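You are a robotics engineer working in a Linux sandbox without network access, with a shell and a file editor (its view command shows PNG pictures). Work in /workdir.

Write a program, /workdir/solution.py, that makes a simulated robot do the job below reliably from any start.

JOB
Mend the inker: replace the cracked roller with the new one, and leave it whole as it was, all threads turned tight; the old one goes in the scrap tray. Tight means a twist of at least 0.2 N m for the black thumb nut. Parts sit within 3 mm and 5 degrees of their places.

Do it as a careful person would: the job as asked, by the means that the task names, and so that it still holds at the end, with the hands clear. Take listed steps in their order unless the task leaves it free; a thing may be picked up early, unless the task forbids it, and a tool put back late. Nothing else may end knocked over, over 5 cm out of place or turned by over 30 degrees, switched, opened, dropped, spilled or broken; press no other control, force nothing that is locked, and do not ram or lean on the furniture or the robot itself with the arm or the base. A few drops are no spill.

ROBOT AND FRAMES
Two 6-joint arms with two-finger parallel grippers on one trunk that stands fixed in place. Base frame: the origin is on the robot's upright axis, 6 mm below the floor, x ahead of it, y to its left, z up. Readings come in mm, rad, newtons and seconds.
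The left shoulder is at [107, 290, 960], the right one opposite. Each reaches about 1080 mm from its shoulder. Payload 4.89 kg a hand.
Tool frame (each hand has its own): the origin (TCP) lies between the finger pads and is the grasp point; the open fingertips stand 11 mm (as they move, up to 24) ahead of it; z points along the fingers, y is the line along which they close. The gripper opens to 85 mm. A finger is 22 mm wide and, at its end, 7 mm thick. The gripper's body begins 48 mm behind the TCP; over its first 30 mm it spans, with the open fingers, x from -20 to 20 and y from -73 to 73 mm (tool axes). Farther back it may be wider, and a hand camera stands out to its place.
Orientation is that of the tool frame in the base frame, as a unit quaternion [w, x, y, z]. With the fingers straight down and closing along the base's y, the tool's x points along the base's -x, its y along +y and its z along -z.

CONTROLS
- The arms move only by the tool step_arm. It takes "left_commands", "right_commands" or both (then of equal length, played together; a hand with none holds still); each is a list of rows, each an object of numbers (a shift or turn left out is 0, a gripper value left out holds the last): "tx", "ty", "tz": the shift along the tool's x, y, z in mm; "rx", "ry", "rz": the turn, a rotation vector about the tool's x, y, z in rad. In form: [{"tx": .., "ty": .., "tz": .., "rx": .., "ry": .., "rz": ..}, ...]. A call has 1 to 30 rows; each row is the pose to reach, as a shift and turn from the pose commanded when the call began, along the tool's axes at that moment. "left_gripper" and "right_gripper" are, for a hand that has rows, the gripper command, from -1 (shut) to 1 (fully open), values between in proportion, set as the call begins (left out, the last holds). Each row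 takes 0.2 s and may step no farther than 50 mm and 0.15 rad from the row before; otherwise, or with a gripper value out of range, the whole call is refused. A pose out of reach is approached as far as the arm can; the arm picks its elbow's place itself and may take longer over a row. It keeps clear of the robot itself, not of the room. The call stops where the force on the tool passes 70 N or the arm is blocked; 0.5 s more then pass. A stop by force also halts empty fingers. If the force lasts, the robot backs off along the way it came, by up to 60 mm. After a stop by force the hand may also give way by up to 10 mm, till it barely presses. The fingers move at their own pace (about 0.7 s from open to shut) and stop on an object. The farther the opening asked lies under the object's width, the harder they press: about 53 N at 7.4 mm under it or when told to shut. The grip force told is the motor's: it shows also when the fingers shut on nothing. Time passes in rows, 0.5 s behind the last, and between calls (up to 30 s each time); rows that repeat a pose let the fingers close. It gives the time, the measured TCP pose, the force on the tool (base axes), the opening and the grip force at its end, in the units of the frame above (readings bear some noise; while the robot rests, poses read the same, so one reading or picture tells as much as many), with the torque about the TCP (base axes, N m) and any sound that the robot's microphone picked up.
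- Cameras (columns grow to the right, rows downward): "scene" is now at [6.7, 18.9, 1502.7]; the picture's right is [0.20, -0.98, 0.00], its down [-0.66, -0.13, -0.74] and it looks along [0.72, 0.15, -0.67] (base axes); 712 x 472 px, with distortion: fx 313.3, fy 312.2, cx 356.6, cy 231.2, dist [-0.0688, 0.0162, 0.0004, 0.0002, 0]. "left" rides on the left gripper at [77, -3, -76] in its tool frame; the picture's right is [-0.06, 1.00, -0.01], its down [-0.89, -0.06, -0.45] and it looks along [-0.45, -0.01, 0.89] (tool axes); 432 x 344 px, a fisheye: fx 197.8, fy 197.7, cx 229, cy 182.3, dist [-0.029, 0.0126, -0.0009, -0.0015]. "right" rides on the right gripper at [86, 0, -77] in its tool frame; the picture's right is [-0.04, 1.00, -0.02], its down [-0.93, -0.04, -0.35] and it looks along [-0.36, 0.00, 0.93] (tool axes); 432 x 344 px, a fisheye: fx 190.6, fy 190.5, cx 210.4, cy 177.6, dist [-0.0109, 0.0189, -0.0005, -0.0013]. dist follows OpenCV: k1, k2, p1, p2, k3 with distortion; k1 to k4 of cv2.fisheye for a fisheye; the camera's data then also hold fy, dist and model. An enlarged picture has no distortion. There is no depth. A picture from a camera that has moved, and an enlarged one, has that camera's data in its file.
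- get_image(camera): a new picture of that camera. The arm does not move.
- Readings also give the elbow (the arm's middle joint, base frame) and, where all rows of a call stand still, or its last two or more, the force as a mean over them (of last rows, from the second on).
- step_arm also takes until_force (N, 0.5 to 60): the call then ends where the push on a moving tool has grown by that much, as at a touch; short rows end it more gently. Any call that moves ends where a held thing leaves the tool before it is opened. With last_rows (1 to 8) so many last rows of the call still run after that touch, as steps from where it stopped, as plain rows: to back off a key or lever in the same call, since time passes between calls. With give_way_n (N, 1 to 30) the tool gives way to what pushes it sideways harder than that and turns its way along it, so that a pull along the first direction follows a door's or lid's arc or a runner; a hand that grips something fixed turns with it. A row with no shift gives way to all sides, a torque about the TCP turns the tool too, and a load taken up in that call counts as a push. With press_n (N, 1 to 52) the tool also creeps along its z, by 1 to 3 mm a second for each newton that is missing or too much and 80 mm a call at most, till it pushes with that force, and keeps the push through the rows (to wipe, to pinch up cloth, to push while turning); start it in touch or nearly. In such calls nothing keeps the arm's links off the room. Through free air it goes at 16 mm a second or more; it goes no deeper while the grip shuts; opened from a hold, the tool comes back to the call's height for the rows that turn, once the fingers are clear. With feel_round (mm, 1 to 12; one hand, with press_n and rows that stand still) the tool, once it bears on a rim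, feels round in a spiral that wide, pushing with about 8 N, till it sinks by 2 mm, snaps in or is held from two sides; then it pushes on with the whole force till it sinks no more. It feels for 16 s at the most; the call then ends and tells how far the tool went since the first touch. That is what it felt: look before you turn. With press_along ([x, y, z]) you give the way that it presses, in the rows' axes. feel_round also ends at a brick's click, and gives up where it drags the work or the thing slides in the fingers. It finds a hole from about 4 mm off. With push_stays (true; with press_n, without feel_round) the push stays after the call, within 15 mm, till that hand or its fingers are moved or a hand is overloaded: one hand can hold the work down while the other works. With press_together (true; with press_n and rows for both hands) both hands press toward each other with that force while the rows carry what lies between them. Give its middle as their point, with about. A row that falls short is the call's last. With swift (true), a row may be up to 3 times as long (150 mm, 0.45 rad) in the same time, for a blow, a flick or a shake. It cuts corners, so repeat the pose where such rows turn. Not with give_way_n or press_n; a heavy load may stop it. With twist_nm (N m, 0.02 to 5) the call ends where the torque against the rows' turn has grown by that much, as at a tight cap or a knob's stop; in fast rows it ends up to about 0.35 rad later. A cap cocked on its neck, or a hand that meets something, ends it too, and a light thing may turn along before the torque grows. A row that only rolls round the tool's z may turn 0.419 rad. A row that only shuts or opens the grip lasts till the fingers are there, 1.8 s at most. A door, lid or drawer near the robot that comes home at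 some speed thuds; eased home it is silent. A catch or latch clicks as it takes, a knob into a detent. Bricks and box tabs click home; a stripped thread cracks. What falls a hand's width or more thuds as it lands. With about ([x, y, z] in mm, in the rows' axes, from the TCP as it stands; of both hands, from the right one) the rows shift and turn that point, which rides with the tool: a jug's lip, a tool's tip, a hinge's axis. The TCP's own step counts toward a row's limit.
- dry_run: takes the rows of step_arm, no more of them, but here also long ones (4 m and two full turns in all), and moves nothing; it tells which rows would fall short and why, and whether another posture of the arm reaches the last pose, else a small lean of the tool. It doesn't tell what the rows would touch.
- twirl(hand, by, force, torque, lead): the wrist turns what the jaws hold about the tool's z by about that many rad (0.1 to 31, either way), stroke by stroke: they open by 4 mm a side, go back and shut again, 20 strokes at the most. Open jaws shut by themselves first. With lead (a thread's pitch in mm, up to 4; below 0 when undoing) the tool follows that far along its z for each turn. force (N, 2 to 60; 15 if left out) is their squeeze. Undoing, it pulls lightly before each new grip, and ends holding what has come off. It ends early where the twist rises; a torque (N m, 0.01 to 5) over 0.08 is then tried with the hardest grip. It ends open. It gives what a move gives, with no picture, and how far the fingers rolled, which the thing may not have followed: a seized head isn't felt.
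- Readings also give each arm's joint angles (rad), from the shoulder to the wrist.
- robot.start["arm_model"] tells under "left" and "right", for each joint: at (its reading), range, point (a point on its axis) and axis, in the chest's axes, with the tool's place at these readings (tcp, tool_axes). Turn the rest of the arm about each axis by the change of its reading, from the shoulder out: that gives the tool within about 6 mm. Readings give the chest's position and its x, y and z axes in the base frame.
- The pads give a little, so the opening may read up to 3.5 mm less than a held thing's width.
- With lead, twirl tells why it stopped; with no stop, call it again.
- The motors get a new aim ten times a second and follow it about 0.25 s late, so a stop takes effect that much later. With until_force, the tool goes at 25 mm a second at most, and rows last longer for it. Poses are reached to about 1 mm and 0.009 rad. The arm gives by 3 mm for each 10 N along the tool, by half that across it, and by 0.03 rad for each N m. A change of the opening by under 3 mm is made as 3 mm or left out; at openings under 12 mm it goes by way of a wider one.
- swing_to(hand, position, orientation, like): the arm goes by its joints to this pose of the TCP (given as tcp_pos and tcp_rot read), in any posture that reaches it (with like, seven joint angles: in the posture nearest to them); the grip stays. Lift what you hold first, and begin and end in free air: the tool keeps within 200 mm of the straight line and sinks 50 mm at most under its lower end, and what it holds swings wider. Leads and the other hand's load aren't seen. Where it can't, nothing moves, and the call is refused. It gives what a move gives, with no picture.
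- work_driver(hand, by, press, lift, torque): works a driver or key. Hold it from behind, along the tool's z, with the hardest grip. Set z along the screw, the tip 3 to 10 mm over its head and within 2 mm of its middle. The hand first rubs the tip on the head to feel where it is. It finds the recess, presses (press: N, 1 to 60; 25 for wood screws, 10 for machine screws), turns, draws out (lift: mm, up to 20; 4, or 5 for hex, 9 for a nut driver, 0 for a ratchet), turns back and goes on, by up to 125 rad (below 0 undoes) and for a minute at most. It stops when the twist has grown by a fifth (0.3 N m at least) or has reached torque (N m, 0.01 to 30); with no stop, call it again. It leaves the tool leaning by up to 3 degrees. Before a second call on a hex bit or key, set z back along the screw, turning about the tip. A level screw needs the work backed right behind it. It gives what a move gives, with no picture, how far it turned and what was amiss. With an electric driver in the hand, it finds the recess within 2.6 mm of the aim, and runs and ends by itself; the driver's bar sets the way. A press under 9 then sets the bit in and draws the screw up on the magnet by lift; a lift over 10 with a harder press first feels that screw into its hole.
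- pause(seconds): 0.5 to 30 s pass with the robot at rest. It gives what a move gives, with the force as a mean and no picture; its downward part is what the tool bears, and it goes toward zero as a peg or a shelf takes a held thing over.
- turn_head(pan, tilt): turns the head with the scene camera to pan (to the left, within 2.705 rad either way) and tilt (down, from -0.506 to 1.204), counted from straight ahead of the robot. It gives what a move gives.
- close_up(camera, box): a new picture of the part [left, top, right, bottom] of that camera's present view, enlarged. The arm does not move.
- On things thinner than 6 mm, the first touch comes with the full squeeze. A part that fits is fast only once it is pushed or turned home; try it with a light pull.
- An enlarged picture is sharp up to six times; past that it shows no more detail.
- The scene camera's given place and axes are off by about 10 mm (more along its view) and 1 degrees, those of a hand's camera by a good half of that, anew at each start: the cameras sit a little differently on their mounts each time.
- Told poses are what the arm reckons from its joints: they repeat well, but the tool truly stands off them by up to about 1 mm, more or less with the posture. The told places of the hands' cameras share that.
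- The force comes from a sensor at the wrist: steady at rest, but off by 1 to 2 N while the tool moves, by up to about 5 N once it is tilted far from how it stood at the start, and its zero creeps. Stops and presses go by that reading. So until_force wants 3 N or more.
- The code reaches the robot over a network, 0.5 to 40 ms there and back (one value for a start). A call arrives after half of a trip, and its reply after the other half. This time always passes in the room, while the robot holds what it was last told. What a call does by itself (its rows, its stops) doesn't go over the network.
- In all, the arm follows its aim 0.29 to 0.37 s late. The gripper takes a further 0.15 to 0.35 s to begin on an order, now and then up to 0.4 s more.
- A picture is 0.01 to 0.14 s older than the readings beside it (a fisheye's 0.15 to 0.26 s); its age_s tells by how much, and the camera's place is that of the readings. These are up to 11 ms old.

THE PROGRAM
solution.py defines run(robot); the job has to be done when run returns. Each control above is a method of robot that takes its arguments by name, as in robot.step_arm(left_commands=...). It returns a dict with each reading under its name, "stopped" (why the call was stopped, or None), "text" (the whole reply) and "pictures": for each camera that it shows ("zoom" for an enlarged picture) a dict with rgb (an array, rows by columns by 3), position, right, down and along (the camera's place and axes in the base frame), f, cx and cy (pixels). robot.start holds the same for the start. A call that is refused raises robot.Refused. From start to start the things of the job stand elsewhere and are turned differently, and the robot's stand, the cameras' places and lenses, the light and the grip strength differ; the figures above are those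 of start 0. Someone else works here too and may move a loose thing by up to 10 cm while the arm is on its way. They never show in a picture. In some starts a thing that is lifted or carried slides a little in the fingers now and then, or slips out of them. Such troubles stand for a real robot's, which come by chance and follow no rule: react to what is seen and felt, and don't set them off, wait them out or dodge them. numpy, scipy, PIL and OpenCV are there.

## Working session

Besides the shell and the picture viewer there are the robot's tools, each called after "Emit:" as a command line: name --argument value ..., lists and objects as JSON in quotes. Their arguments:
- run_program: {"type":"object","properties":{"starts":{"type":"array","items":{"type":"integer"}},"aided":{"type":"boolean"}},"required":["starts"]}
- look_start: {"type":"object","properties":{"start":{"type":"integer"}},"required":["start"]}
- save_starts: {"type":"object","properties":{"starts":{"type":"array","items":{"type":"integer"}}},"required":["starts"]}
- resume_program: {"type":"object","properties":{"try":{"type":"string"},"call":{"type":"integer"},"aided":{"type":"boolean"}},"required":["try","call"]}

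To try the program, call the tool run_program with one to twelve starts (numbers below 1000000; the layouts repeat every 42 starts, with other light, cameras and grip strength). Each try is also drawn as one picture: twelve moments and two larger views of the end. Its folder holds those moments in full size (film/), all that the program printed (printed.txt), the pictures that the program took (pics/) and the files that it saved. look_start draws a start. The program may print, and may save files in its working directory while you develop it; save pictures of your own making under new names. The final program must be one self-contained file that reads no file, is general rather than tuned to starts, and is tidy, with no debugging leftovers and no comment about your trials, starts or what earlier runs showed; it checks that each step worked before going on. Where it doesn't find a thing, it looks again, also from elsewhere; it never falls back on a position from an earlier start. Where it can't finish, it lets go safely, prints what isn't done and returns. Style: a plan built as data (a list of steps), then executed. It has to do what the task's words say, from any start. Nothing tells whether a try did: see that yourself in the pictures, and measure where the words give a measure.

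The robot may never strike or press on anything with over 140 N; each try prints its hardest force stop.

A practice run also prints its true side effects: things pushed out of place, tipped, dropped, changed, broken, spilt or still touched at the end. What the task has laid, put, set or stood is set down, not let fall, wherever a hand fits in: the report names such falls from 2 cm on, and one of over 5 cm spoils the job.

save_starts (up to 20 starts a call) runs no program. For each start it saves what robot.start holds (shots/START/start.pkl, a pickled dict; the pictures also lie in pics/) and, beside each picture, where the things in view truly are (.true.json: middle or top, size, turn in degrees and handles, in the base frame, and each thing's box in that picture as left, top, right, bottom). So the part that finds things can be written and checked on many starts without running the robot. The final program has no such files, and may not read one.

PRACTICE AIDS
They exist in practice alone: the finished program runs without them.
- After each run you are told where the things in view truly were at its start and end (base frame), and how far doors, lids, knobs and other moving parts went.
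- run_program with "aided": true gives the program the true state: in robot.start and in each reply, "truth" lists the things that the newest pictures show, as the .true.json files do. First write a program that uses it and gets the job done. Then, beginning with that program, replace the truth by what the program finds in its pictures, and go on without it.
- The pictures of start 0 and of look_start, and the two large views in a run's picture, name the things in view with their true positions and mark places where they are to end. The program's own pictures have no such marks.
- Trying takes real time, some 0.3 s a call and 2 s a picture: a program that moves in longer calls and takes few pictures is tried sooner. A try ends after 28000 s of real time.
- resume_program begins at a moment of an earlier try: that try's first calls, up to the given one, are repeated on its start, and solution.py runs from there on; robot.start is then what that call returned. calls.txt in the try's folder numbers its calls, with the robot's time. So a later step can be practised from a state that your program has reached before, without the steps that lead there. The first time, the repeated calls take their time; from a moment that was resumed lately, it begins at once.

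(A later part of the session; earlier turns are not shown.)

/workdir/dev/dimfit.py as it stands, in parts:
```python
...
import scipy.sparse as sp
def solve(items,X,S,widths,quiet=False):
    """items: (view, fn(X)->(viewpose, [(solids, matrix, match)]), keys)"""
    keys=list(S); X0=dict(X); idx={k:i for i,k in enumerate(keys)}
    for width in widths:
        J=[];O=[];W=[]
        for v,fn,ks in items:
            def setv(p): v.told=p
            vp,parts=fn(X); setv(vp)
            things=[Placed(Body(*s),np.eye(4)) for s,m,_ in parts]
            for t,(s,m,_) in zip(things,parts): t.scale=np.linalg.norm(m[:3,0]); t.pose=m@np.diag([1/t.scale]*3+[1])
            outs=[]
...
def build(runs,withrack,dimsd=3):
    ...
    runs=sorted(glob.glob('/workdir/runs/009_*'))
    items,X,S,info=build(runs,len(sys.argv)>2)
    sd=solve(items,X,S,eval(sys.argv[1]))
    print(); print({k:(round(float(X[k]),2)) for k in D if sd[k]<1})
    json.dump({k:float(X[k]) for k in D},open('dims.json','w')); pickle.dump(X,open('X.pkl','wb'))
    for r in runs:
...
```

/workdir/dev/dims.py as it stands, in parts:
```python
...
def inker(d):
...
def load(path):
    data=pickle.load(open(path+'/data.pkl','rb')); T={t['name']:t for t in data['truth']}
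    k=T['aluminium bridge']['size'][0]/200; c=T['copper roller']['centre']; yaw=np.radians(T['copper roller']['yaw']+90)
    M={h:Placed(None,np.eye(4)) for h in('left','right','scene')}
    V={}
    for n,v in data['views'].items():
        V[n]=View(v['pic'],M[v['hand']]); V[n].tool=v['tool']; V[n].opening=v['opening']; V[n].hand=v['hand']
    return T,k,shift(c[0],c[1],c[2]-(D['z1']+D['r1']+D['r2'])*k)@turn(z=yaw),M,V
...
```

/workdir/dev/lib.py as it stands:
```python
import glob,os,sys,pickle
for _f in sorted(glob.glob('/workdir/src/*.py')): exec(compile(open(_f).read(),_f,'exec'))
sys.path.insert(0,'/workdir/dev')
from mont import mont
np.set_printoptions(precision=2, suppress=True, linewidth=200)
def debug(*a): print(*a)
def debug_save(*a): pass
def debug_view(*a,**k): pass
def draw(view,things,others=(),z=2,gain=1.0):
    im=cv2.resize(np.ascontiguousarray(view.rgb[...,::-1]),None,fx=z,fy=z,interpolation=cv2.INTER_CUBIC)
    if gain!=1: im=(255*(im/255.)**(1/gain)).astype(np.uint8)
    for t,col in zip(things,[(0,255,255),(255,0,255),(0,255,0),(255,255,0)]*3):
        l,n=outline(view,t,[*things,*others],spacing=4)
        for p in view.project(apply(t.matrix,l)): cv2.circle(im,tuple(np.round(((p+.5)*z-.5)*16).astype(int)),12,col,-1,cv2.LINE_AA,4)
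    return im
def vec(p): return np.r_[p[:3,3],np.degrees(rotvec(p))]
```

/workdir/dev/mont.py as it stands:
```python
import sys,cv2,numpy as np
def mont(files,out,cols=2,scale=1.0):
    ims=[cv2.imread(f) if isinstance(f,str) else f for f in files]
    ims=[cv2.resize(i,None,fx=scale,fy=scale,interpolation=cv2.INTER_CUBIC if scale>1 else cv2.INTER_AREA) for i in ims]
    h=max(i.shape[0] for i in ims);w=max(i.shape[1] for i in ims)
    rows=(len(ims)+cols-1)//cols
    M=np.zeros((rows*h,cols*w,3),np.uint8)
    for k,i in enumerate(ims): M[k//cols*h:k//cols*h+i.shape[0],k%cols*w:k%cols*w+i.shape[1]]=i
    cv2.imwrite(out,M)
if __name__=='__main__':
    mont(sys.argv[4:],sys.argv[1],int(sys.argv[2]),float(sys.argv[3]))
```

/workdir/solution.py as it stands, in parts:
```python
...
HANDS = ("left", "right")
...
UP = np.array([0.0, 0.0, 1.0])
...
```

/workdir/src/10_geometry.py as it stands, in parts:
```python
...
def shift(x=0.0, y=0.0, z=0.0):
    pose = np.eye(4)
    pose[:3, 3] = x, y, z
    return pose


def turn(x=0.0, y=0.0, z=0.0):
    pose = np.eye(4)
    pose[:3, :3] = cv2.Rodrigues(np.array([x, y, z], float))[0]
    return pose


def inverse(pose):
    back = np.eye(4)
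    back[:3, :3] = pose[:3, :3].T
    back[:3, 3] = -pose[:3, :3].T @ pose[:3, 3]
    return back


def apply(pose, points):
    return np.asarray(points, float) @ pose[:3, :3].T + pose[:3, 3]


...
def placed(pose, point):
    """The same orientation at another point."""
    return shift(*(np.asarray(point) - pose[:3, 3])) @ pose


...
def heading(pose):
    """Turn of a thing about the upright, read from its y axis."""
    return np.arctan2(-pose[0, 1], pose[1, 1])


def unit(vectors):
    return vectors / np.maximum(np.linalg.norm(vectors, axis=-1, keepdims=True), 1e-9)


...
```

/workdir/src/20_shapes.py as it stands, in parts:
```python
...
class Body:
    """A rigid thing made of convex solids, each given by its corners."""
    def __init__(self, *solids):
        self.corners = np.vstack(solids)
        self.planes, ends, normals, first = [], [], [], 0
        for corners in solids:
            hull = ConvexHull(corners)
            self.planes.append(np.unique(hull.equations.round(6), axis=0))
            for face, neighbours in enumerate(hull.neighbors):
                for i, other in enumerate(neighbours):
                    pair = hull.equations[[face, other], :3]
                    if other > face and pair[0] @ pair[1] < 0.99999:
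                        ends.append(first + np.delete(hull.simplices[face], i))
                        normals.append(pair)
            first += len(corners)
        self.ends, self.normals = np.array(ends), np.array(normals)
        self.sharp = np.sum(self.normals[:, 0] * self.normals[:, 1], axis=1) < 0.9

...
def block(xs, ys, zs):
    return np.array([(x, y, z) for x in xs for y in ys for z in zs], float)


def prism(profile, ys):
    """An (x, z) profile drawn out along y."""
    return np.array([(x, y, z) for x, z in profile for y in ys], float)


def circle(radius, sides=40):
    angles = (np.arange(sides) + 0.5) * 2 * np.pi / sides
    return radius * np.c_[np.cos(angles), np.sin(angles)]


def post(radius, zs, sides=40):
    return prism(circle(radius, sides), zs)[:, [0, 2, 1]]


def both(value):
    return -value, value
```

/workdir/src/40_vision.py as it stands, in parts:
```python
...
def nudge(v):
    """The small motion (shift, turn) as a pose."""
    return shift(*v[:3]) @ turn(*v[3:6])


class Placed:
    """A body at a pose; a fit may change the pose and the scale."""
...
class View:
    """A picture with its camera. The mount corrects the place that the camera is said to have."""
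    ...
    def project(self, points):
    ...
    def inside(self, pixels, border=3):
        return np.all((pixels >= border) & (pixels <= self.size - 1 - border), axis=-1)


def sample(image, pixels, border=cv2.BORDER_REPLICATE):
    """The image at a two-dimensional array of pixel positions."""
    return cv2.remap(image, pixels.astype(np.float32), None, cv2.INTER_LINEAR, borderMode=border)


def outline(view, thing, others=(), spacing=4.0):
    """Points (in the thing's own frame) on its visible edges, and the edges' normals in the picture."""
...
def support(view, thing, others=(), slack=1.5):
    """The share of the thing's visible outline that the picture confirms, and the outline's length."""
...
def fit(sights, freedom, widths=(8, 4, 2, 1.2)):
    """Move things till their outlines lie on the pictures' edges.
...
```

View /tmp/a.png

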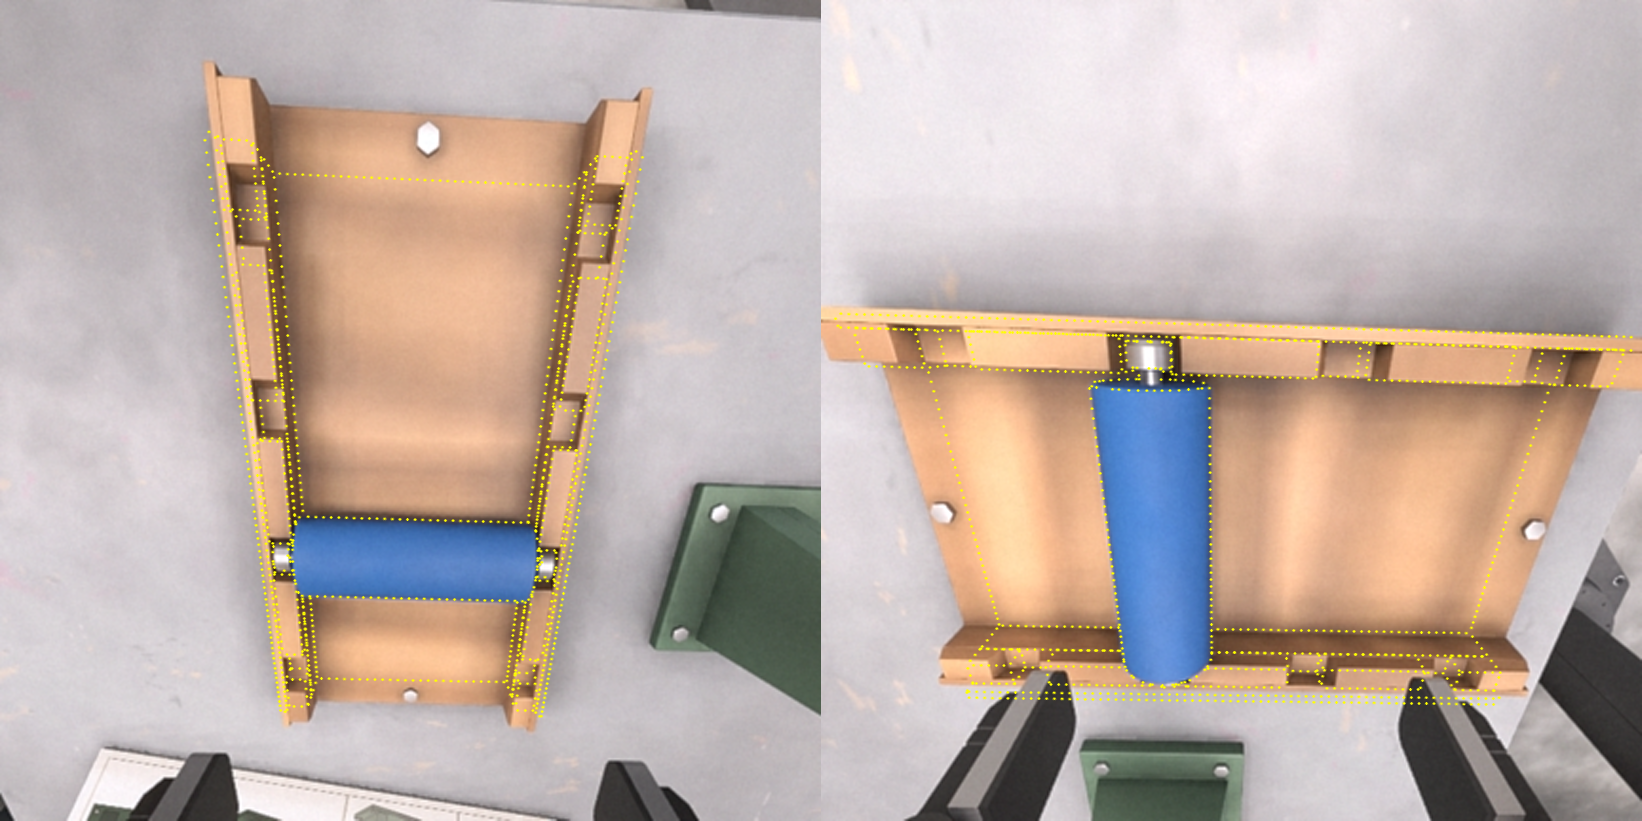

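```bash
cd /workdir/dev; python3 - <<'E'
import json
d=json.load(open('dims.json'))
d.update(bx=55,bh=12,ub=45,ut=22,slot=8.6,ch=3,chh=6,brx=12.2,brt=175.5,top=166,hole=3.3,nr=13.8,pt=7.6,pr=1.3,rx0=-188,rx1=113,n0=-150,n1=-75,n3=75,nw=11,ryo=84,ryw=80,ryi=68,rt=37,rw=43)
json.dump(d,open('dims.json','w'))
s=open('dimfit.py').read()
s=s.replace("    sd=solve(items,X,S,eval(sys.argv[1]))","""    X0=dict(X); old=pickle.load(open('X.pkl','rb'))
    for k in X:
        if isinstance(k,tuple) and k in old: X[k]=old[k]
    for k in('slot','ch','chh','po'): S[k]=.01
    solve(items,X,{k:s for k,s in S.items() if isinstance(k,tuple)},(8,4),X0=X0)
    sd=solve(items,X,S,eval(sys.argv[1]),X0=X0)""").replace("def solve(items,X,S,widths,quiet=False):","def solve(items,X,S,widths,quiet=False,X0=None):").replace("keys=list(S); X0=dict(X);","keys=list(S); X0=X0 or dict(X);").replace("len(sys.argv)>2)","len(sys.argv)>2,1.5)")
open('dimfit.py','w').write(s)
E
python3 dimfit.py "(3,2.5,2,2,1.5,1.5,1.2,1.2)" r
cat > t1.py <<'E'
from dimfit import *
r='/workdir/runs/009_start25'
items,X,S,info=build([r],True); old=pickle.load(open('X.pkl','rb'))
for k in X: X[k]=old[k]
solve(items,X,{'off':1},(1.2,))
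V=info[r][4]
mont([draw(V[n],V[n].things,V[n].others,z=1.8,gain=1.5) for n in('right_f20','rack2')],'/tmp/a.png',2)
E
python3 t1.py
```

```text
8 0.75 1.587 | 4 0.686 0.933 | 3 0.679 0.614 | 2.5 0.664 0.556 | 2 0.641 0.506 | 2 0.641 0.504 | 1.5 0.612 0.449 | 1.5 0.612 0.447 | 1.2 0.586 0.405 | 1.2 0.587 0.402 | 
{'bx': 54.87, 'by': 124.91, 'bh': 11.04, 'ub': 44.65, 'ut': 22.09, 'nb': 179.77, 'pr': 1.53, 'top': 165.46, 'yo': 99.93, 'yw': 79.72, 'yi': 68.09, 'slot': 8.6, 'ch': 3.0, 'chh': 6.0, 'sr': 18.28, 'sz': 34.23, 'r1': 22.04, 'r2': 17.78, 'r3': 14.02, 'z1': 74.06, 'hl': 64.09, 'brx': 11.87, 'bry': 99.9, 'brt': 175.09, 'sy': 90.05, 'nr': 13.29, 'nt': 190.53, 'hole': 3.3, 'px': 10.91, 'pt': 6.61, 'pl': 37.17, 'tip0': 23.87, 'link': 57.15, 'ld': 5.79, 'po': 0.0, 'br': 8.4, 'b0': 69.03, 'b1': 80.5, 'ar': 3.75, 'rx0': -192.23, 'rx1': 117.49, 'ryo': 84.98, 'ryw': 80.87, 'ryi': 68.07, 'rf': 7.37, 'rt': 37.47, 'rw': 37.34, 'rn': 26.77, 'nw': 12.95, 'n0': -151.34, 'n1': -75.22, 'n3': 76.6, 'rz': 33.4, 'n2': 0.0}
_start12 [ 0.18 -0.15 -0.95 -0.02 -0.09] [ 4.14 -1.22  7.26 -0.11  0.16  0.15] [-0.87  7.77 -1.97 -0.25 -0.07 -0.05]
9_start2 [ 0.62 -1.23 -0.76 -0.43  0.34] [-0.42  3.47  1.21  0.43 -0.33  0.16] [-2.8   2.91 -1.49  0.01  0.66 -0.17]
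_start25 [-0.08 -0.04  0.48 -0.46  0.02] [ 2.82 -4.19 -5.59  0.28  0.03  0.03] [-1.86  0.11 -1.15 -0.54  0.48 -0.14]
_start29 [ 0.5   0.22 -0.04  0.04  0.18] [-3.88 -4.88  0.53  0.06 -0.2   0.03] [ 2.09 -4.37  2.34  0.28  0.18  0.45]
_start38 [ 0.06 -0.07  0.33 -0.12 -0.38] [-0.51  0.44 -3.58  0.03  0.5   0.88] [ -7.37  -1.91 -11.78   0.44  -0.22  -0.21]
9_start9 [ 0.28 -0.62 -0.49 -0.45  0.12] [-4.66  2.81  3.44 -0.55  0.06  0.3 ] [ 2.99 -4.23  7.78 -0.14  0.7   0.38]
1.2 0.603 0.381 | 
```

View /tmp/a.png

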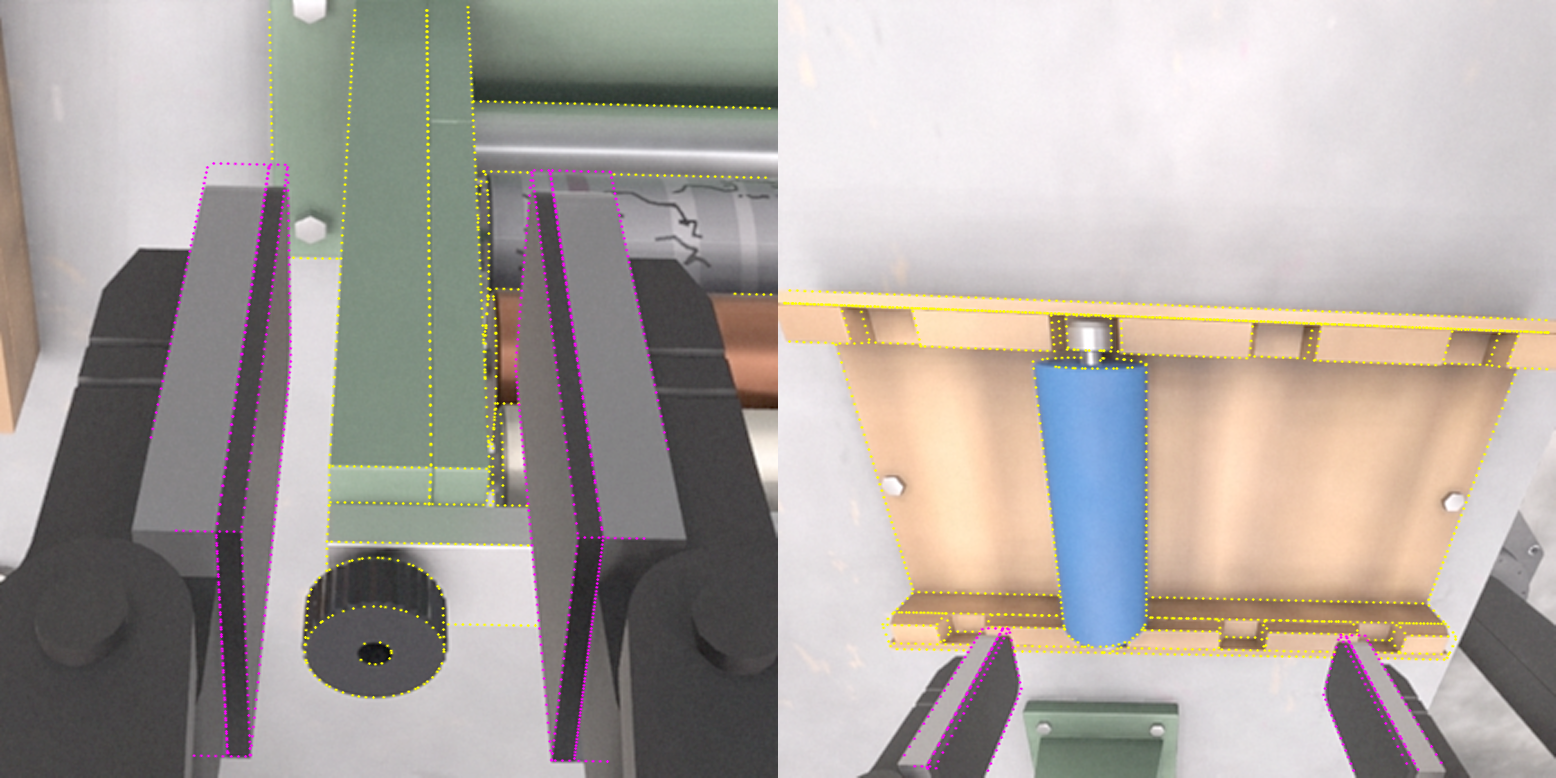

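```bash
cd /workdir/dev; python3 - <<'E'
import json
d=json.load(open('dims.json'))
d.update(pt=7.6,tip0=20,pl=33.3,rx0=-190,rx1=114,n0=-152,n1=-76,n3=76,nw=12.5,ryo=83.5,ryw=79.7,ryi=68,rt=37,rw=44,b1=78.5,br=8,rz=34,rf=6,rn=26)
json.dump(d,open('dims.json','w'))
E
python3 dimfit.py "(2,2,2,1.5,1.5,1.5,1.2,1.2)" r | cut -c1-700; sed -i "s/('right_f20','rack2')/('right_f85','rack')/" t1.py; python3 t1.py
```

```text
8 0.756 1.563 | 4 0.692 0.895 | 2 0.637 0.516 | 2 0.643 0.511 | 2 0.643 0.513 | 1.5 0.612 0.452 | 1.5 0.613 0.45 | 1.5 0.612 0.45 | 1.2 0.586 0.406 | 1.2 0.587 0.404 | 
{'bx': 54.87, 'by': 124.93, 'bh': 11.02, 'ub': 44.66, 'ut': 22.09, 'nb': 179.78, 'pr': 1.53, 'top': 165.47, 'yo': 99.94, 'yw': 79.73, 'yi': 68.1, 'slot': 8.6, 'ch': 3.0, 'chh': 6.0, 'sr': 18.29, 'sz': 34.23, 'r1': 22.04, 'r2': 17.79, 'r3': 14.02, 'z1': 74.05, 'hl': 64.09, 'brx': 11.87, 'bry': 99.91, 'brt': 175.1, 'sy': 90.07, 'nr': 13.29, 'nt': 190.53, 'hole': 3.3, 'px': 10.91, 'pt': 6.61, 'pl': 34.12, 'tip0': 20.83, 'link': 57.15, 'ld': 5.82, 'po': 0.0, 'br': 8.32, 'b0': 69.0, 'b1': 80.45, 'ar': 3.6, 'rx0': -192.13, 'rx1': 117.8, 'ryo': 85.0, 'ryw': 80.89, 'ryi': 68.09, 'rf': 7.27, 'rt': 37.38, 'rw': 37.32, 'rn': 26.78, 'nw': 12.96, 'n0': -151.2, 'n1': -75.1, 'n3': 76.9, 'rz': 33.74, 'n2': 
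_start12 [ 0.17 -0.16 -1.02 -0.03 -0.08] [ 4.15 -1.21  7.3  -0.11  0.16  0.16] [-0.85  7.75 -1.97 -0.25 -0.08 -0.05]
9_start2 [ 0.62 -1.22 -0.78 -0.42  0.34] [-0.43  3.48  1.27  0.43 -0.33  0.15] [-2.81  2.88 -1.54  0.02  0.67 -0.16]
_start25 [-0.08 -0.05  0.46 -0.45  0.01] [ 2.8  -4.21 -5.6   0.29  0.04  0.02] [-1.85  0.1  -1.12 -0.54  0.47 -0.14]
_start29 [ 0.5   0.22 -0.06  0.04  0.17] [-3.89 -4.88  0.57  0.06 -0.19  0.03] [ 2.09 -4.41  2.33  0.27  0.18  0.45]
_start38 [-0.   -0.05  0.38 -0.12 -0.4 ] [-0.51  0.39 -3.66  0.03  0.5   0.88] [ -7.41  -1.88 -11.75   0.46  -0.19  -0.19]
9_start9 [ 0.27 -0.63 -0.53 -0.44  0.13] [-4.65  2.78  3.41 -0.55  0.05  0.3 ] [ 2.99 -4.23  7.79 -0.13  0.7   0.38]
1.2 0.603 0.379 | 
```

View /tmp/a.png

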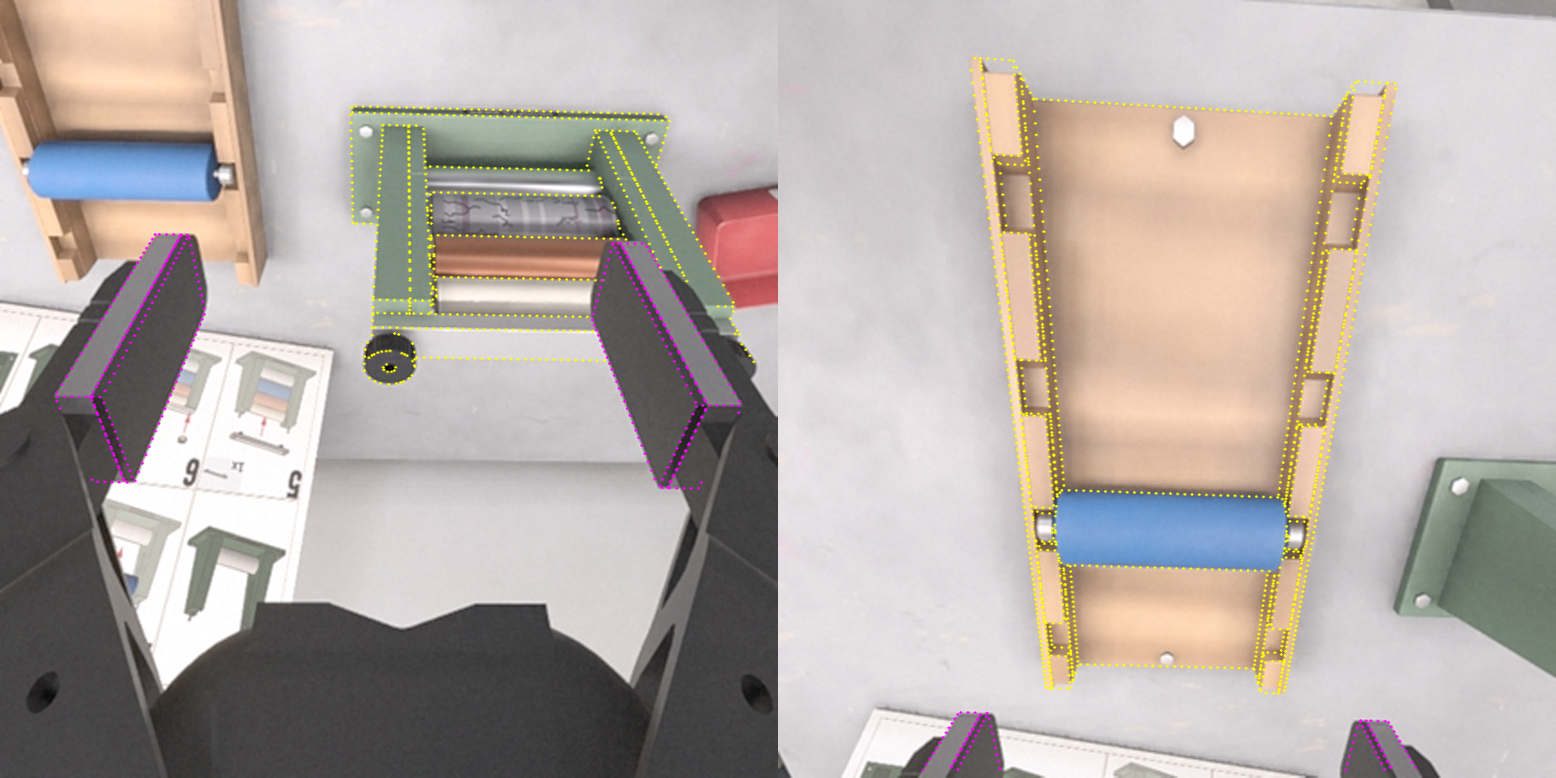

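```bash
cd /workdir; cat >> src/20_shapes.py <<'E'


# The inker's parts at their nominal size; one scale for all of them is measured at each start.
# Their x points away from the robot, their y along the rollers and their z up.
FRAME_TOP, BRIDGE_TOP, STUD_TOP, STUD_Y = 165.4, 175.2, 182.5, 90.0
STACK_FOOT, BEARING, ROLLER_END = 52.2, 8.0, 78.3
BRIDGE_HALF, BRIDGE_FOOT, NUT_HALF, NUT_RADIUS = 4.9, 15.3, 7.65, 13.35
RACK_SEATS, RACK_SEAT_Z, RACK_TOP, RACK_FLOOR = (-114.0, -38.0, 38.0, 114.0), 34.5, 37.4, 7.3
TRAY_RIM, TRAY_FLOOR = 41.0, 4.0
PITCH = 1.0


def frame_body():
    solids = [block(both(55), both(125), (0, 11.2)), prism(circle(18.2), both(68)) + [0, 0, 34.1]]
    for end in (1, -1):
        solids.append(prism([(-44.7, 11.2), (44.7, 11.2), (-22.1, FRAME_TOP), (22.1, FRAME_TOP)], (end * 79.8, end * 100)))
        cheek = np.array([(44.7, 11.2), (8.6, 11.2), (8.6, FRAME_TOP - 6), (12, FRAME_TOP), (22.1, FRAME_TOP)])
        solids += [prism(cheek * [face, 1], (end * 68, end * 79.8)) for face in (1, -1)]
        stud = np.vstack([post(2.9, (FRAME_TOP, STUD_TOP - 1), 20), post(2.0, (STUD_TOP,), 20)])
        solids.append(stud + [0, end * STUD_Y, 0])
    return Body(*solids)


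def roller_body(radius):
    bearings = [prism(circle(BEARING, 24), (end * 69.5, end * ROLLER_END)) for end in (1, -1)]
    return Body(prism(circle(radius), both(64)), prism(circle(3.7, 16), both(69.5)), *bearings)


def bridge_body():
    solids = [block(both(11.9), both(100), both(BRIDGE_HALF))]
    for end in (1, -1):
        solids.append(block(both(7), (end * 70, end * 78), (-BRIDGE_FOOT, -BRIDGE_HALF)))
        solids.append(post(4.0, both(BRIDGE_HALF + 0.01), 20) + [0, end * STUD_Y, 0])
    return Body(*solids)


def nut_body():
    return Body(post(NUT_RADIUS, (-3.1, NUT_HALF)), post(7.0, (-NUT_HALF, -3.1), 24), post(3.3, both(NUT_HALF + 0.01), 20))


def rack_body():
    solids = [block(both(155), both(81), (0, RACK_FLOOR))]
    stops = [-151] + [seat + side for seat in RACK_SEATS for side in both(13)] + [151]
    for end in (1, -1):
        solids.append(block(both(155), (end * 81, end * 85), (0, RACK_TOP)))
        solids.append(block(both(151), (end * 68, end * 81), (RACK_FLOOR, 26.7)))
        solids += [block(stops[i:i + 2], (end * 68, end * 81), (26.7, RACK_TOP)) for i in range(0, 10, 2)]
    return Body(*solids)


def tray_body(width, length):
    x, y = width / 2, length / 2
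    walls = [block((s * x, s * (x - 3)), both(y), (0, TRAY_RIM)) for s in (1, -1)]
    walls += [block(both(x), (s * y, s * (y - 3)), (0, TRAY_RIM)) for s in (1, -1)]
    return Body(block(both(x), both(y), (0, TRAY_FLOOR)), *walls)


def fingertip(opening):
    """How far the fingertips stand ahead of the TCP."""
    return np.sqrt(57.15 ** 2 - (opening / 2 - 5.8) ** 2) - 32.85


def pads_body(opening):
    """The finger pads as the hand's camera sees them."""
    half, tip = opening / 2, fingertip(opening) - 3.2
    return Body(*[block(both(10.9), (s * (half + a), s * (half + b)), (tip - 34.1, tip))
                  for s in (1, -1) for a, b in ((0, 1.53), (1.53, 6.6))])


def knuckles_body(opening):
    """The rest of the gripper, as far as it can hide things from the hand's camera."""
    half, tip = opening / 2, fingertip(opening)
    solids = [block(both(20), both(40), (-72, -48))]
    for s in (1, -1):
        solids.append(block(both(8), (s * (half + 6.6), s * (half + 15)), (tip - 45, tip - 10)))
        solids.append(np.vstack([block(both(16), (s * (half + 4), s * (half + 34)), (tip - 39,)),
                                 block(both(20), (s * 5, s * 68), (-70,))]))
    return Body(*solids)


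def hand_points(opening):
    """Points on the fingertips, and points on the rest of the hand with its camera."""
    half, tip = opening / 2, fingertip(opening)
    tips = block((-11, 0, 11), (*both(half), *both(half + 7)), (tip, tip - 8, tip - 16))
    rest = [block(both(8), both(half + 14), (tip - 15, tip - 28)), block(both(18), both(half + 30), (tip - 42,)),
            block(both(20), (0, *both(35), *both(62 + half / 4)), (-48, -70)), post(38, (-90, -115), 12),
            block((-56,), (-18, 0, 18), (-78, -98, -118)), block((63, 84, 101), (-18, 0, 18), (-80, -104)),
            block((75, 90), (-18, 0, 18), (-69,)), block((48,), both(8), (-98,))]
    return tips, np.vstack(rest)
E
cat >> src/40_vision.py <<'E'


def edge_maps(view, slack):
    """For eight directions: how near each pixel lies to an edge that runs that way."""
    gx, gy = (cv2.Sobel(view.tone, -1, *order, scale=1 / 8) for order in ((1, 0), (0, 1)))
    xx, yy, xy = (cv2.GaussianBlur((a * b).sum(axis=2), (0, 0), 0.8) for a, b in ((gx, gx), (gy, gy), (gx, gy)))
    energy = np.hypot(xx - yy, 2 * xy)
    strength, angle = energy / (energy + 0.03 ** 2), 0.5 * np.arctan2(2 * xy, xx - yy)
    disc = cv2.getStructuringElement(cv2.MORPH_ELLIPSE, (2 * int(slack / 2) + 1,) * 2)
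    maps = [strength * np.cos(angle - np.float32(i * np.pi / 8)) ** 12 for i in range(8)]
    return np.stack([cv2.GaussianBlur(cv2.dilate(m, disc), (0, 0), max(0.5, slack / 3)) for m in maps])


def grid(spans, step):
    """Offsets that fill a box with these half sides."""
    return block(*[np.arange(-int(s / step), int(s / step) + 1) * step for s in spans])


def search(view, thing, poses, offsets, step, others=(), bonus=None, keep=4):
    """The likeliest of these poses, each tried at all offsets, by the edges of one picture."""
    distance = np.linalg.norm(poses[0][:3, 3] - view.pose[:3, 3])
    maps = edge_maps(view, step * view.focal[0] / distance)
    found = []
    for pose in poses:
        trial = Placed(thing.body, pose, thing.scale)
        local, normals = outline(view, trial, others, 3.0)
        if len(local) < 8:
            continue
        some = slice(None, None, len(local) // 160 + 1)
        direction = np.round(np.arctan2(normals[some, 1], normals[some, 0]) * 8 / np.pi).astype(int) % 8
        pixels = view.project(apply(trial.matrix, local[some]) + offsets[:, None])
        column, row = np.moveaxis(np.round(pixels).clip(0, view.size - 1).astype(int), -1, 0)
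        scores = np.mean(maps[direction, row, column] * view.inside(pixels, 0), axis=1)
        if bonus:
            scores = scores * bonus(view, trial, offsets)
        for _ in range(min(keep, 3)):
            best = np.argmax(scores)
            found.append((scores[best], shift(*offsets[best]) @ pose))
            scores[np.linalg.norm(offsets - offsets[best], axis=1) < 2.5 * step] = -1
    return [pose for _, pose in sorted(found, key=lambda f: -f[0])[:keep]]


def best_fit(view, thing, poses, spreads, others=(), widths=(6, 3, 1.5)):
    """Fit the thing from each of these poses and leave it at the best; gives its support."""
    results, scale = [], thing.scale
    for pose in poses:
        thing.pose, thing.scale = pose, scale
        fit([(view, [thing], others)], {thing: spreads}, widths)
        results.append((support(view, thing, others)[0], thing.pose, thing.scale))
    score, thing.pose, thing.scale = max(results, key=lambda r: r[0], default=(0.0, thing.pose, scale))
    return score


def covered(view, things, grow=0):
    """The pixels that these things cover."""
    mask = np.zeros(view.rgb.shape[:2], np.uint8)
    for thing in things:
        for corners in thing.body.solids:
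            pixels = view.project(apply(thing.matrix, corners)).clip(-3000, 3000)
            cv2.fillConvexPoly(mask, cv2.convexHull(pixels.round().astype(np.int32)), 1)
    return cv2.dilate(mask, np.ones((2 * grow + 1,) * 2, np.uint8)) > 0


def spot_inker(view, height):
    """Likely poses of the inker on a table of about this height, by its pattern of colours."""
    green, ys = (62, 88, 66), (-50, -25, 0, 25, 50)
    patches = [(green, [(-44 + 0.147 * z, y, z) for y in (-92, -78, 78, 92) for z in (25, 55, 85, 115, 145)]),
               (green, block((-48,), (-112, -50, 0, 50, 112), (11,))), ((25, 25, 25), block(both(4), (-94, -86, 86, 94), (186,))),
               ((190, 182, 155), block((-12,), ys, (149, 153))), ((135, 72, 35), block((-15,), ys, (118, 124))),
               ((88, 84, 84), block((-19,), ys, (84,))), ((160, 160, 160), block((0,), ys, (175,)))]
    points = np.vstack([p for _, p in patches])
    wanted = np.log(np.vstack([[colour] * len(p) for colour, p in patches]) + 25.0)
    offsets = grid((330, 650, 0), 7) + [800, 0, height]

    def pattern(tones):
        tones = tones - tones.mean(axis=-2, keepdims=True)
        tones = tones - 0.6 * tones.mean(axis=-1, keepdims=True)
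        return tones.reshape(*tones.shape[:-2], -1)

    found = []
    for yaw in np.radians(np.arange(-36, 37, 6)):
        pixels = view.project(apply(turn(z=yaw), points) + offsets[:, None])
        seen = pattern(sample(view.tone, pixels))
        scores = seen @ unit(pattern(wanted)) / (np.linalg.norm(seen, axis=1) + 0.3) * view.inside(pixels).all(axis=1)
        found.append((scores.max(), shift(*offsets[scores.argmax()]) @ turn(z=yaw)))
    return max(found, key=lambda f: f[0])


class Table:
    """A map of the table round the inker: where it is bare, and how high other things stand."""

    CELL = 5.0

    def __init__(self, pose):
        self.pose = pose
        xs, ys = np.arange(-420, 421, self.CELL), np.arange(-700, 701, self.CELL)
        self.cells = apply(pose, block(xs, ys, (0,))).reshape(len(xs), len(ys), 3)
        self.corner = np.array([xs[0], ys[0]])

    def seen_as(self, view, mask, height=0.0):
        """A picture's mask, laid on the map at this height."""
        return sample(mask.astype(np.float32), view.project(self.cells + height * UP), cv2.BORDER_CONSTANT) > 0.5

    def bare_pixels(self, view, known):
        """The pixels that show bare table: large, smooth regions in the table's colour."""
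        tone = cv2.GaussianBlur(view.tone, (0, 0), 0.8)
        slope = np.sqrt(sum(cv2.Sobel(tone, -1, *order, scale=1 / 8) ** 2 for order in ((1, 0), (0, 1))).sum(axis=2))
        labels, _ = ndimage.label(ndimage.binary_opening((slope < 0.028) & ~covered(view, known), iterations=1))
        probes = view.project(apply(self.pose, grid((170, 420, 0), 20) - [50, 0, 0]))
        column, row = probes[view.inside(probes)].astype(int).T
        lit = view.rgb[row, column].max(axis=1) > 45
        votes = np.bincount(labels[row, column][lit], minlength=2)
        votes[0] = 0
        if votes.max() < 30:
            return np.zeros(labels.shape, bool)
        main = labels[row, column] == votes.argmax()
        off = tone - np.median(tone[row[main], column[main]], axis=0)
        level = off.mean(axis=2)
        alike = (np.abs(level) < 0.4) & (np.linalg.norm(off - level[..., None], axis=2) < 0.07)
        bare = np.isin(labels, np.flatnonzero(votes > 0.3 * votes.max())) & alike
        return ndimage.binary_dilation(bare, iterations=2, mask=alike)

    def carve(self, views, known):
        """Whatever lies between a camera and bare table is free air; the rest may be taken."""
        masks = [self.bare_pixels(view, known) for view in views]

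        def taken(height):
            return ~np.any([self.seen_as(view, mask, height) for view, mask in zip(views, masks)], axis=0)

        blocked = ndimage.binary_opening(taken(0.0), np.ones((5, 5)))
        regions, _ = ndimage.label(~blocked)
        self.bare = regions == np.argmax(np.bincount(regions[regions > 0], minlength=2))
        top = np.zeros(blocked.shape, np.uint8)
        cv2.fillConvexPoly(top, cv2.convexHull(cv2.findNonZero(self.bare.astype(np.uint8))), 1)
        self.inland = ndimage.distance_transform_edt(top) * self.CELL
        standing = blocked & (top > 0)
        for thing in known:
            standing &= thing.distance(self.cells.reshape(-1, 3) + 2 * UP).reshape(top.shape) > 14
        self.heights = np.zeros(top.shape)
        for height in np.arange(15.0, 301.0, 15.0):
            standing = ndimage.binary_opening(standing & taken(height), np.ones((3, 3) if height > 15 else (6, 6)))
            self.heights[standing] = height + 15
        self.heights = ndimage.grey_dilation(self.heights, size=(3, 3))
        self.levels = np.arange(0.0, 460.0, 10.0)
        solid = self.heights[::2, ::2, None] > self.levels
        self.air = 10.0 * ndimage.distance_transform_edt(~solid) if solid.any() else np.full(solid.shape, 300.0)

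    def index(self, points):
        return ((apply(inverse(self.pose), points)[:, :2] - self.corner) / self.CELL).T

    def distance(self, points):
        """How far these points are from the other things on the table."""
        level = (points[:, 2] - self.pose[2, 3]) / 10
        return ndimage.map_coordinates(self.air, [*self.index(points) / 2, level.clip(0)], order=1, cval=300.0)


def red_pixels(view, known):
    red, green, blue = np.moveaxis(view.tone, 2, 0)
    return (red - green > 0.55) & (red - blue > 0.35) & (green - blue < 0.55 * (red - green)) & ~covered(view, known, 2)


def red_rectangle(table, views, known):
    """Pose, width and length of the largest red thing on the table."""
    seen = np.zeros(table.cells.shape[:2], bool)
    for view in views:
        mask = red_pixels(view, known)
        on_rim = table.seen_as(view, mask, TRAY_RIM / 2)
        regions, count = ndimage.label(ndimage.binary_dilation(ndimage.binary_opening(on_rim), iterations=3))
        if not count:
            continue
        sizes = np.bincount(regions[on_rim], minlength=count + 1)[1:]
        middles = np.array(ndimage.center_of_mass(on_rim, regions, range(1, count + 1))) * table.CELL
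        pieces = 1 + np.flatnonzero((sizes > 0.12 * sizes.max()) & (np.linalg.norm(middles - middles[sizes.argmax()], axis=1) < 210))
        near = np.zeros(mask.shape, np.uint8)
        spots = view.project(table.cells[np.isin(regions, pieces)] + TRAY_RIM / 2 * UP)
        cv2.fillConvexPoly(near, cv2.convexHull(spots.round().astype(np.int32)), 1)
        layers = []
        for height in (TRAY_RIM, TRAY_FLOOR):
            cells = cv2.findNonZero(table.seen_as(view, mask & (near > 0), height).astype(np.uint8))
            layers.append(np.zeros(seen.shape, np.uint8))
            if cells is not None:
                cv2.fillConvexPoly(layers[-1], cv2.convexHull(cells), 1)
        seen |= np.all(layers, axis=0)
    if seen.sum() < 100:
        return None, 0.0, 0.0
    corners = cv2.boxPoints(cv2.minAreaRect(table.cells[seen][:, :2].astype(np.float32)))
    short, long = sorted((corners[1] - corners[0], corners[2] - corners[1]), key=np.linalg.norm)
    yaw = np.arctan(-long[0] / (long[1] or 1e-9))
    return shift(*corners.mean(axis=0), table.pose[2, 3]) @ turn(z=yaw), np.linalg.norm(short), np.linalg.norm(long)
E
sed -i 's/        self.corners = np.vstack(solids)/        self.solids, self.corners = solids, np.vstack(solids)/' src/20_shapes.py
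cd dev; cat > t2.py <<'E'
from lib import *
import json,time
out=[]
for s in range(60):
    d=pickle.load(open(f'../shots/{s}/start.pkl','rb')); v=View(d['pictures']['scene'],Placed(None,np.eye(4)))
    T={t['name']:t for t in json.load(open(f'../shots/{s}/pics/000_scene.true.json'))['things']}
    t=time.time(); sc,p=spot_inker(v,740); b=T['cracked roller']
    tb=Table(p); F=Placed(Body(block(both(55),both(125),(0,190))),p)
    q,w,l=red_rectangle(tb,[v],[F]); tr=T.get('scrap tray inside')
    e=np.r_[q[:2,3]-tr['top'][:2]-(p[:2,3]-b['centre'][:2]),np.degrees(heading(q))-tr['yaw']-90,w-tr['size'][1],l-tr['size'][0]] if q is not None and tr else np.zeros(5)+999
    out.append(np.r_[s,sc*100,p[:2,3]-b['centre'][:2],np.degrees(heading(p))-b['yaw']-90,e])
out=np.array(out); print(time.time()-t); print(np.percentile(out,[0,5,50,95,100],axis=0).round()); print(out[(out[:,1]<70)|(np.abs(out[:,5:])>22).any(1)].round())
E
python3 t2.py
cat > t3.py <<'E'
from dims import *
X=pickle.load(open('X.pkl','rb')); ims=[]
for r in sorted(glob.glob('/workdir/runs/009_*')):
    T,k,P,M,V=load(r)
    for h in HANDS: M[h].pose=nudge([X[(r,h,i)] for i in range(6)])
    nr=T['new roller']['centre']
    F=Placed(Body(*inker(D)),P,k); R=Placed(rack_body(),placed(P,[nr[0],nr[1],P[2,3]])@shift(-38),k)
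    v=V['scene']; G=Placed(F.body,P,k); ps=search(v,G,[P],grid((60,60,0),3),3); M['scene'].pose=shift(*v.told[:3,:3].T@(P[:3,3]-ps[0][:3,3]))
    fit([(v,[F],[]),(V['scene_wide'],[R],[])],{M['scene']:(10,10,15,.02,.02,.02,0)})
    tb=Table(P); q,w,l=red_rectangle(tb,[V['scene_wide'],V['left_survey0_wide']],[F,R]); tr=T['scrap tray inside']
    print(r[-3:],vec(M['scene'].pose),support(v,F),np.r_[q[:2,3]-tr['top'][:2],np.degrees(heading(q))-tr['yaw']-90,w-tr['size'][1],l-tr['size'][0]])
    s=r.split('start')[1]; st=pickle.load(open(f'../shots/{s}/start.pkl','rb'))['pictures']
    views=[V['scene_wide'],V['left_f85_wide'],V['right_f85_wide'],V['left_survey0_wide'],V['right_survey0_wide'],V['rack_wide']]+[View(st[h],M[h]) for h in HANDS]
    tb.carve(views,[F,R,Placed(tray_body(w,l),q)])
    im=sample(V['scene_wide'].rgb,V['scene_wide'].project(tb.cells))[...,::-1]
    hm=cv2.applyColorMap((tb.heights*0.8).astype(np.uint8),cv2.COLORMAP_JET); hm[tb.heights==0]=0; hm[tb.bare&(tb.heights==0)]=128
    ims+=[im[::-1,::-1],hm[::-1,::-1]]
mont(ims,'/tmp/a.png',4,1.4)
E
python3 t3.py
```

```text
2.019451856613159
[[  0.  65. -49. -19.  -4. -24. -14.  -6.  -9. -15.]
 [  3.  76. -34. -16.  -4. -17. -10.  -2.  -5.  -7.]
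 [ 30.  86.   3.   0.   0.  -2.   2.   0.   4.   5.]
 [ 56.  89.  36.  15.   3.  14.  12.   3.  15.  17.]
 [ 59.  89.  50.  21.   4. 999. 999. 999. 999. 999.]]
[[  8.  84.  36.   9.   0. -24.   8.   1.   9.  11.]
 [ 16.  69. -49.   8.  -2.   8.  -9.   1.  -3.  -1.]
 [ 23.  89.   1.   2.  -1. -24. -13.   2.  -0.  -4.]
 [ 27.  87. -21.  -3.  -1. 999. 999. 999. 999. 999.]
 [ 58.  65. -28. -13.   4.   9.  -3.   0.   4.   2.]]
t12 [ 4.75 -1.84 14.56  1.04  1.06  0.8 ] (0.801387405850333, 1730) [ 2.49 -2.27 -0.29 -2.08  4.85]
rt2 [11.09 -2.04  5.88  0.26 -0.03 -0.61] (0.7999053761941894, 1940) [ 2.84 -0.27 -0.3   5.15  6.18]
t25 [ 6.59  1.47 14.92 -0.02 -0.3  -0.62] (0.8322861371553456, 1833) [ 0.33 -1.83  1.04  1.93  6.54]
t29 [-4.83  1.65  0.41  0.29 -0.06 -0.19] (0.7889608857159379, 1899) [  0.43 -11.4   -0.05   4.68 -14.54]
t38 [ 8.75  1.42 -5.33  0.13  0.06 -0.37] (0.6757744345623741, 1941) [-2.48 -0.21 -0.   -5.    1.  ]
rt9 [ 3.6  11.26 -9.46 -0.54  0.27 -0.19] (0.7693024420988377, 1455) [-0.19  0.03  0.13  9.93  9.59]
```

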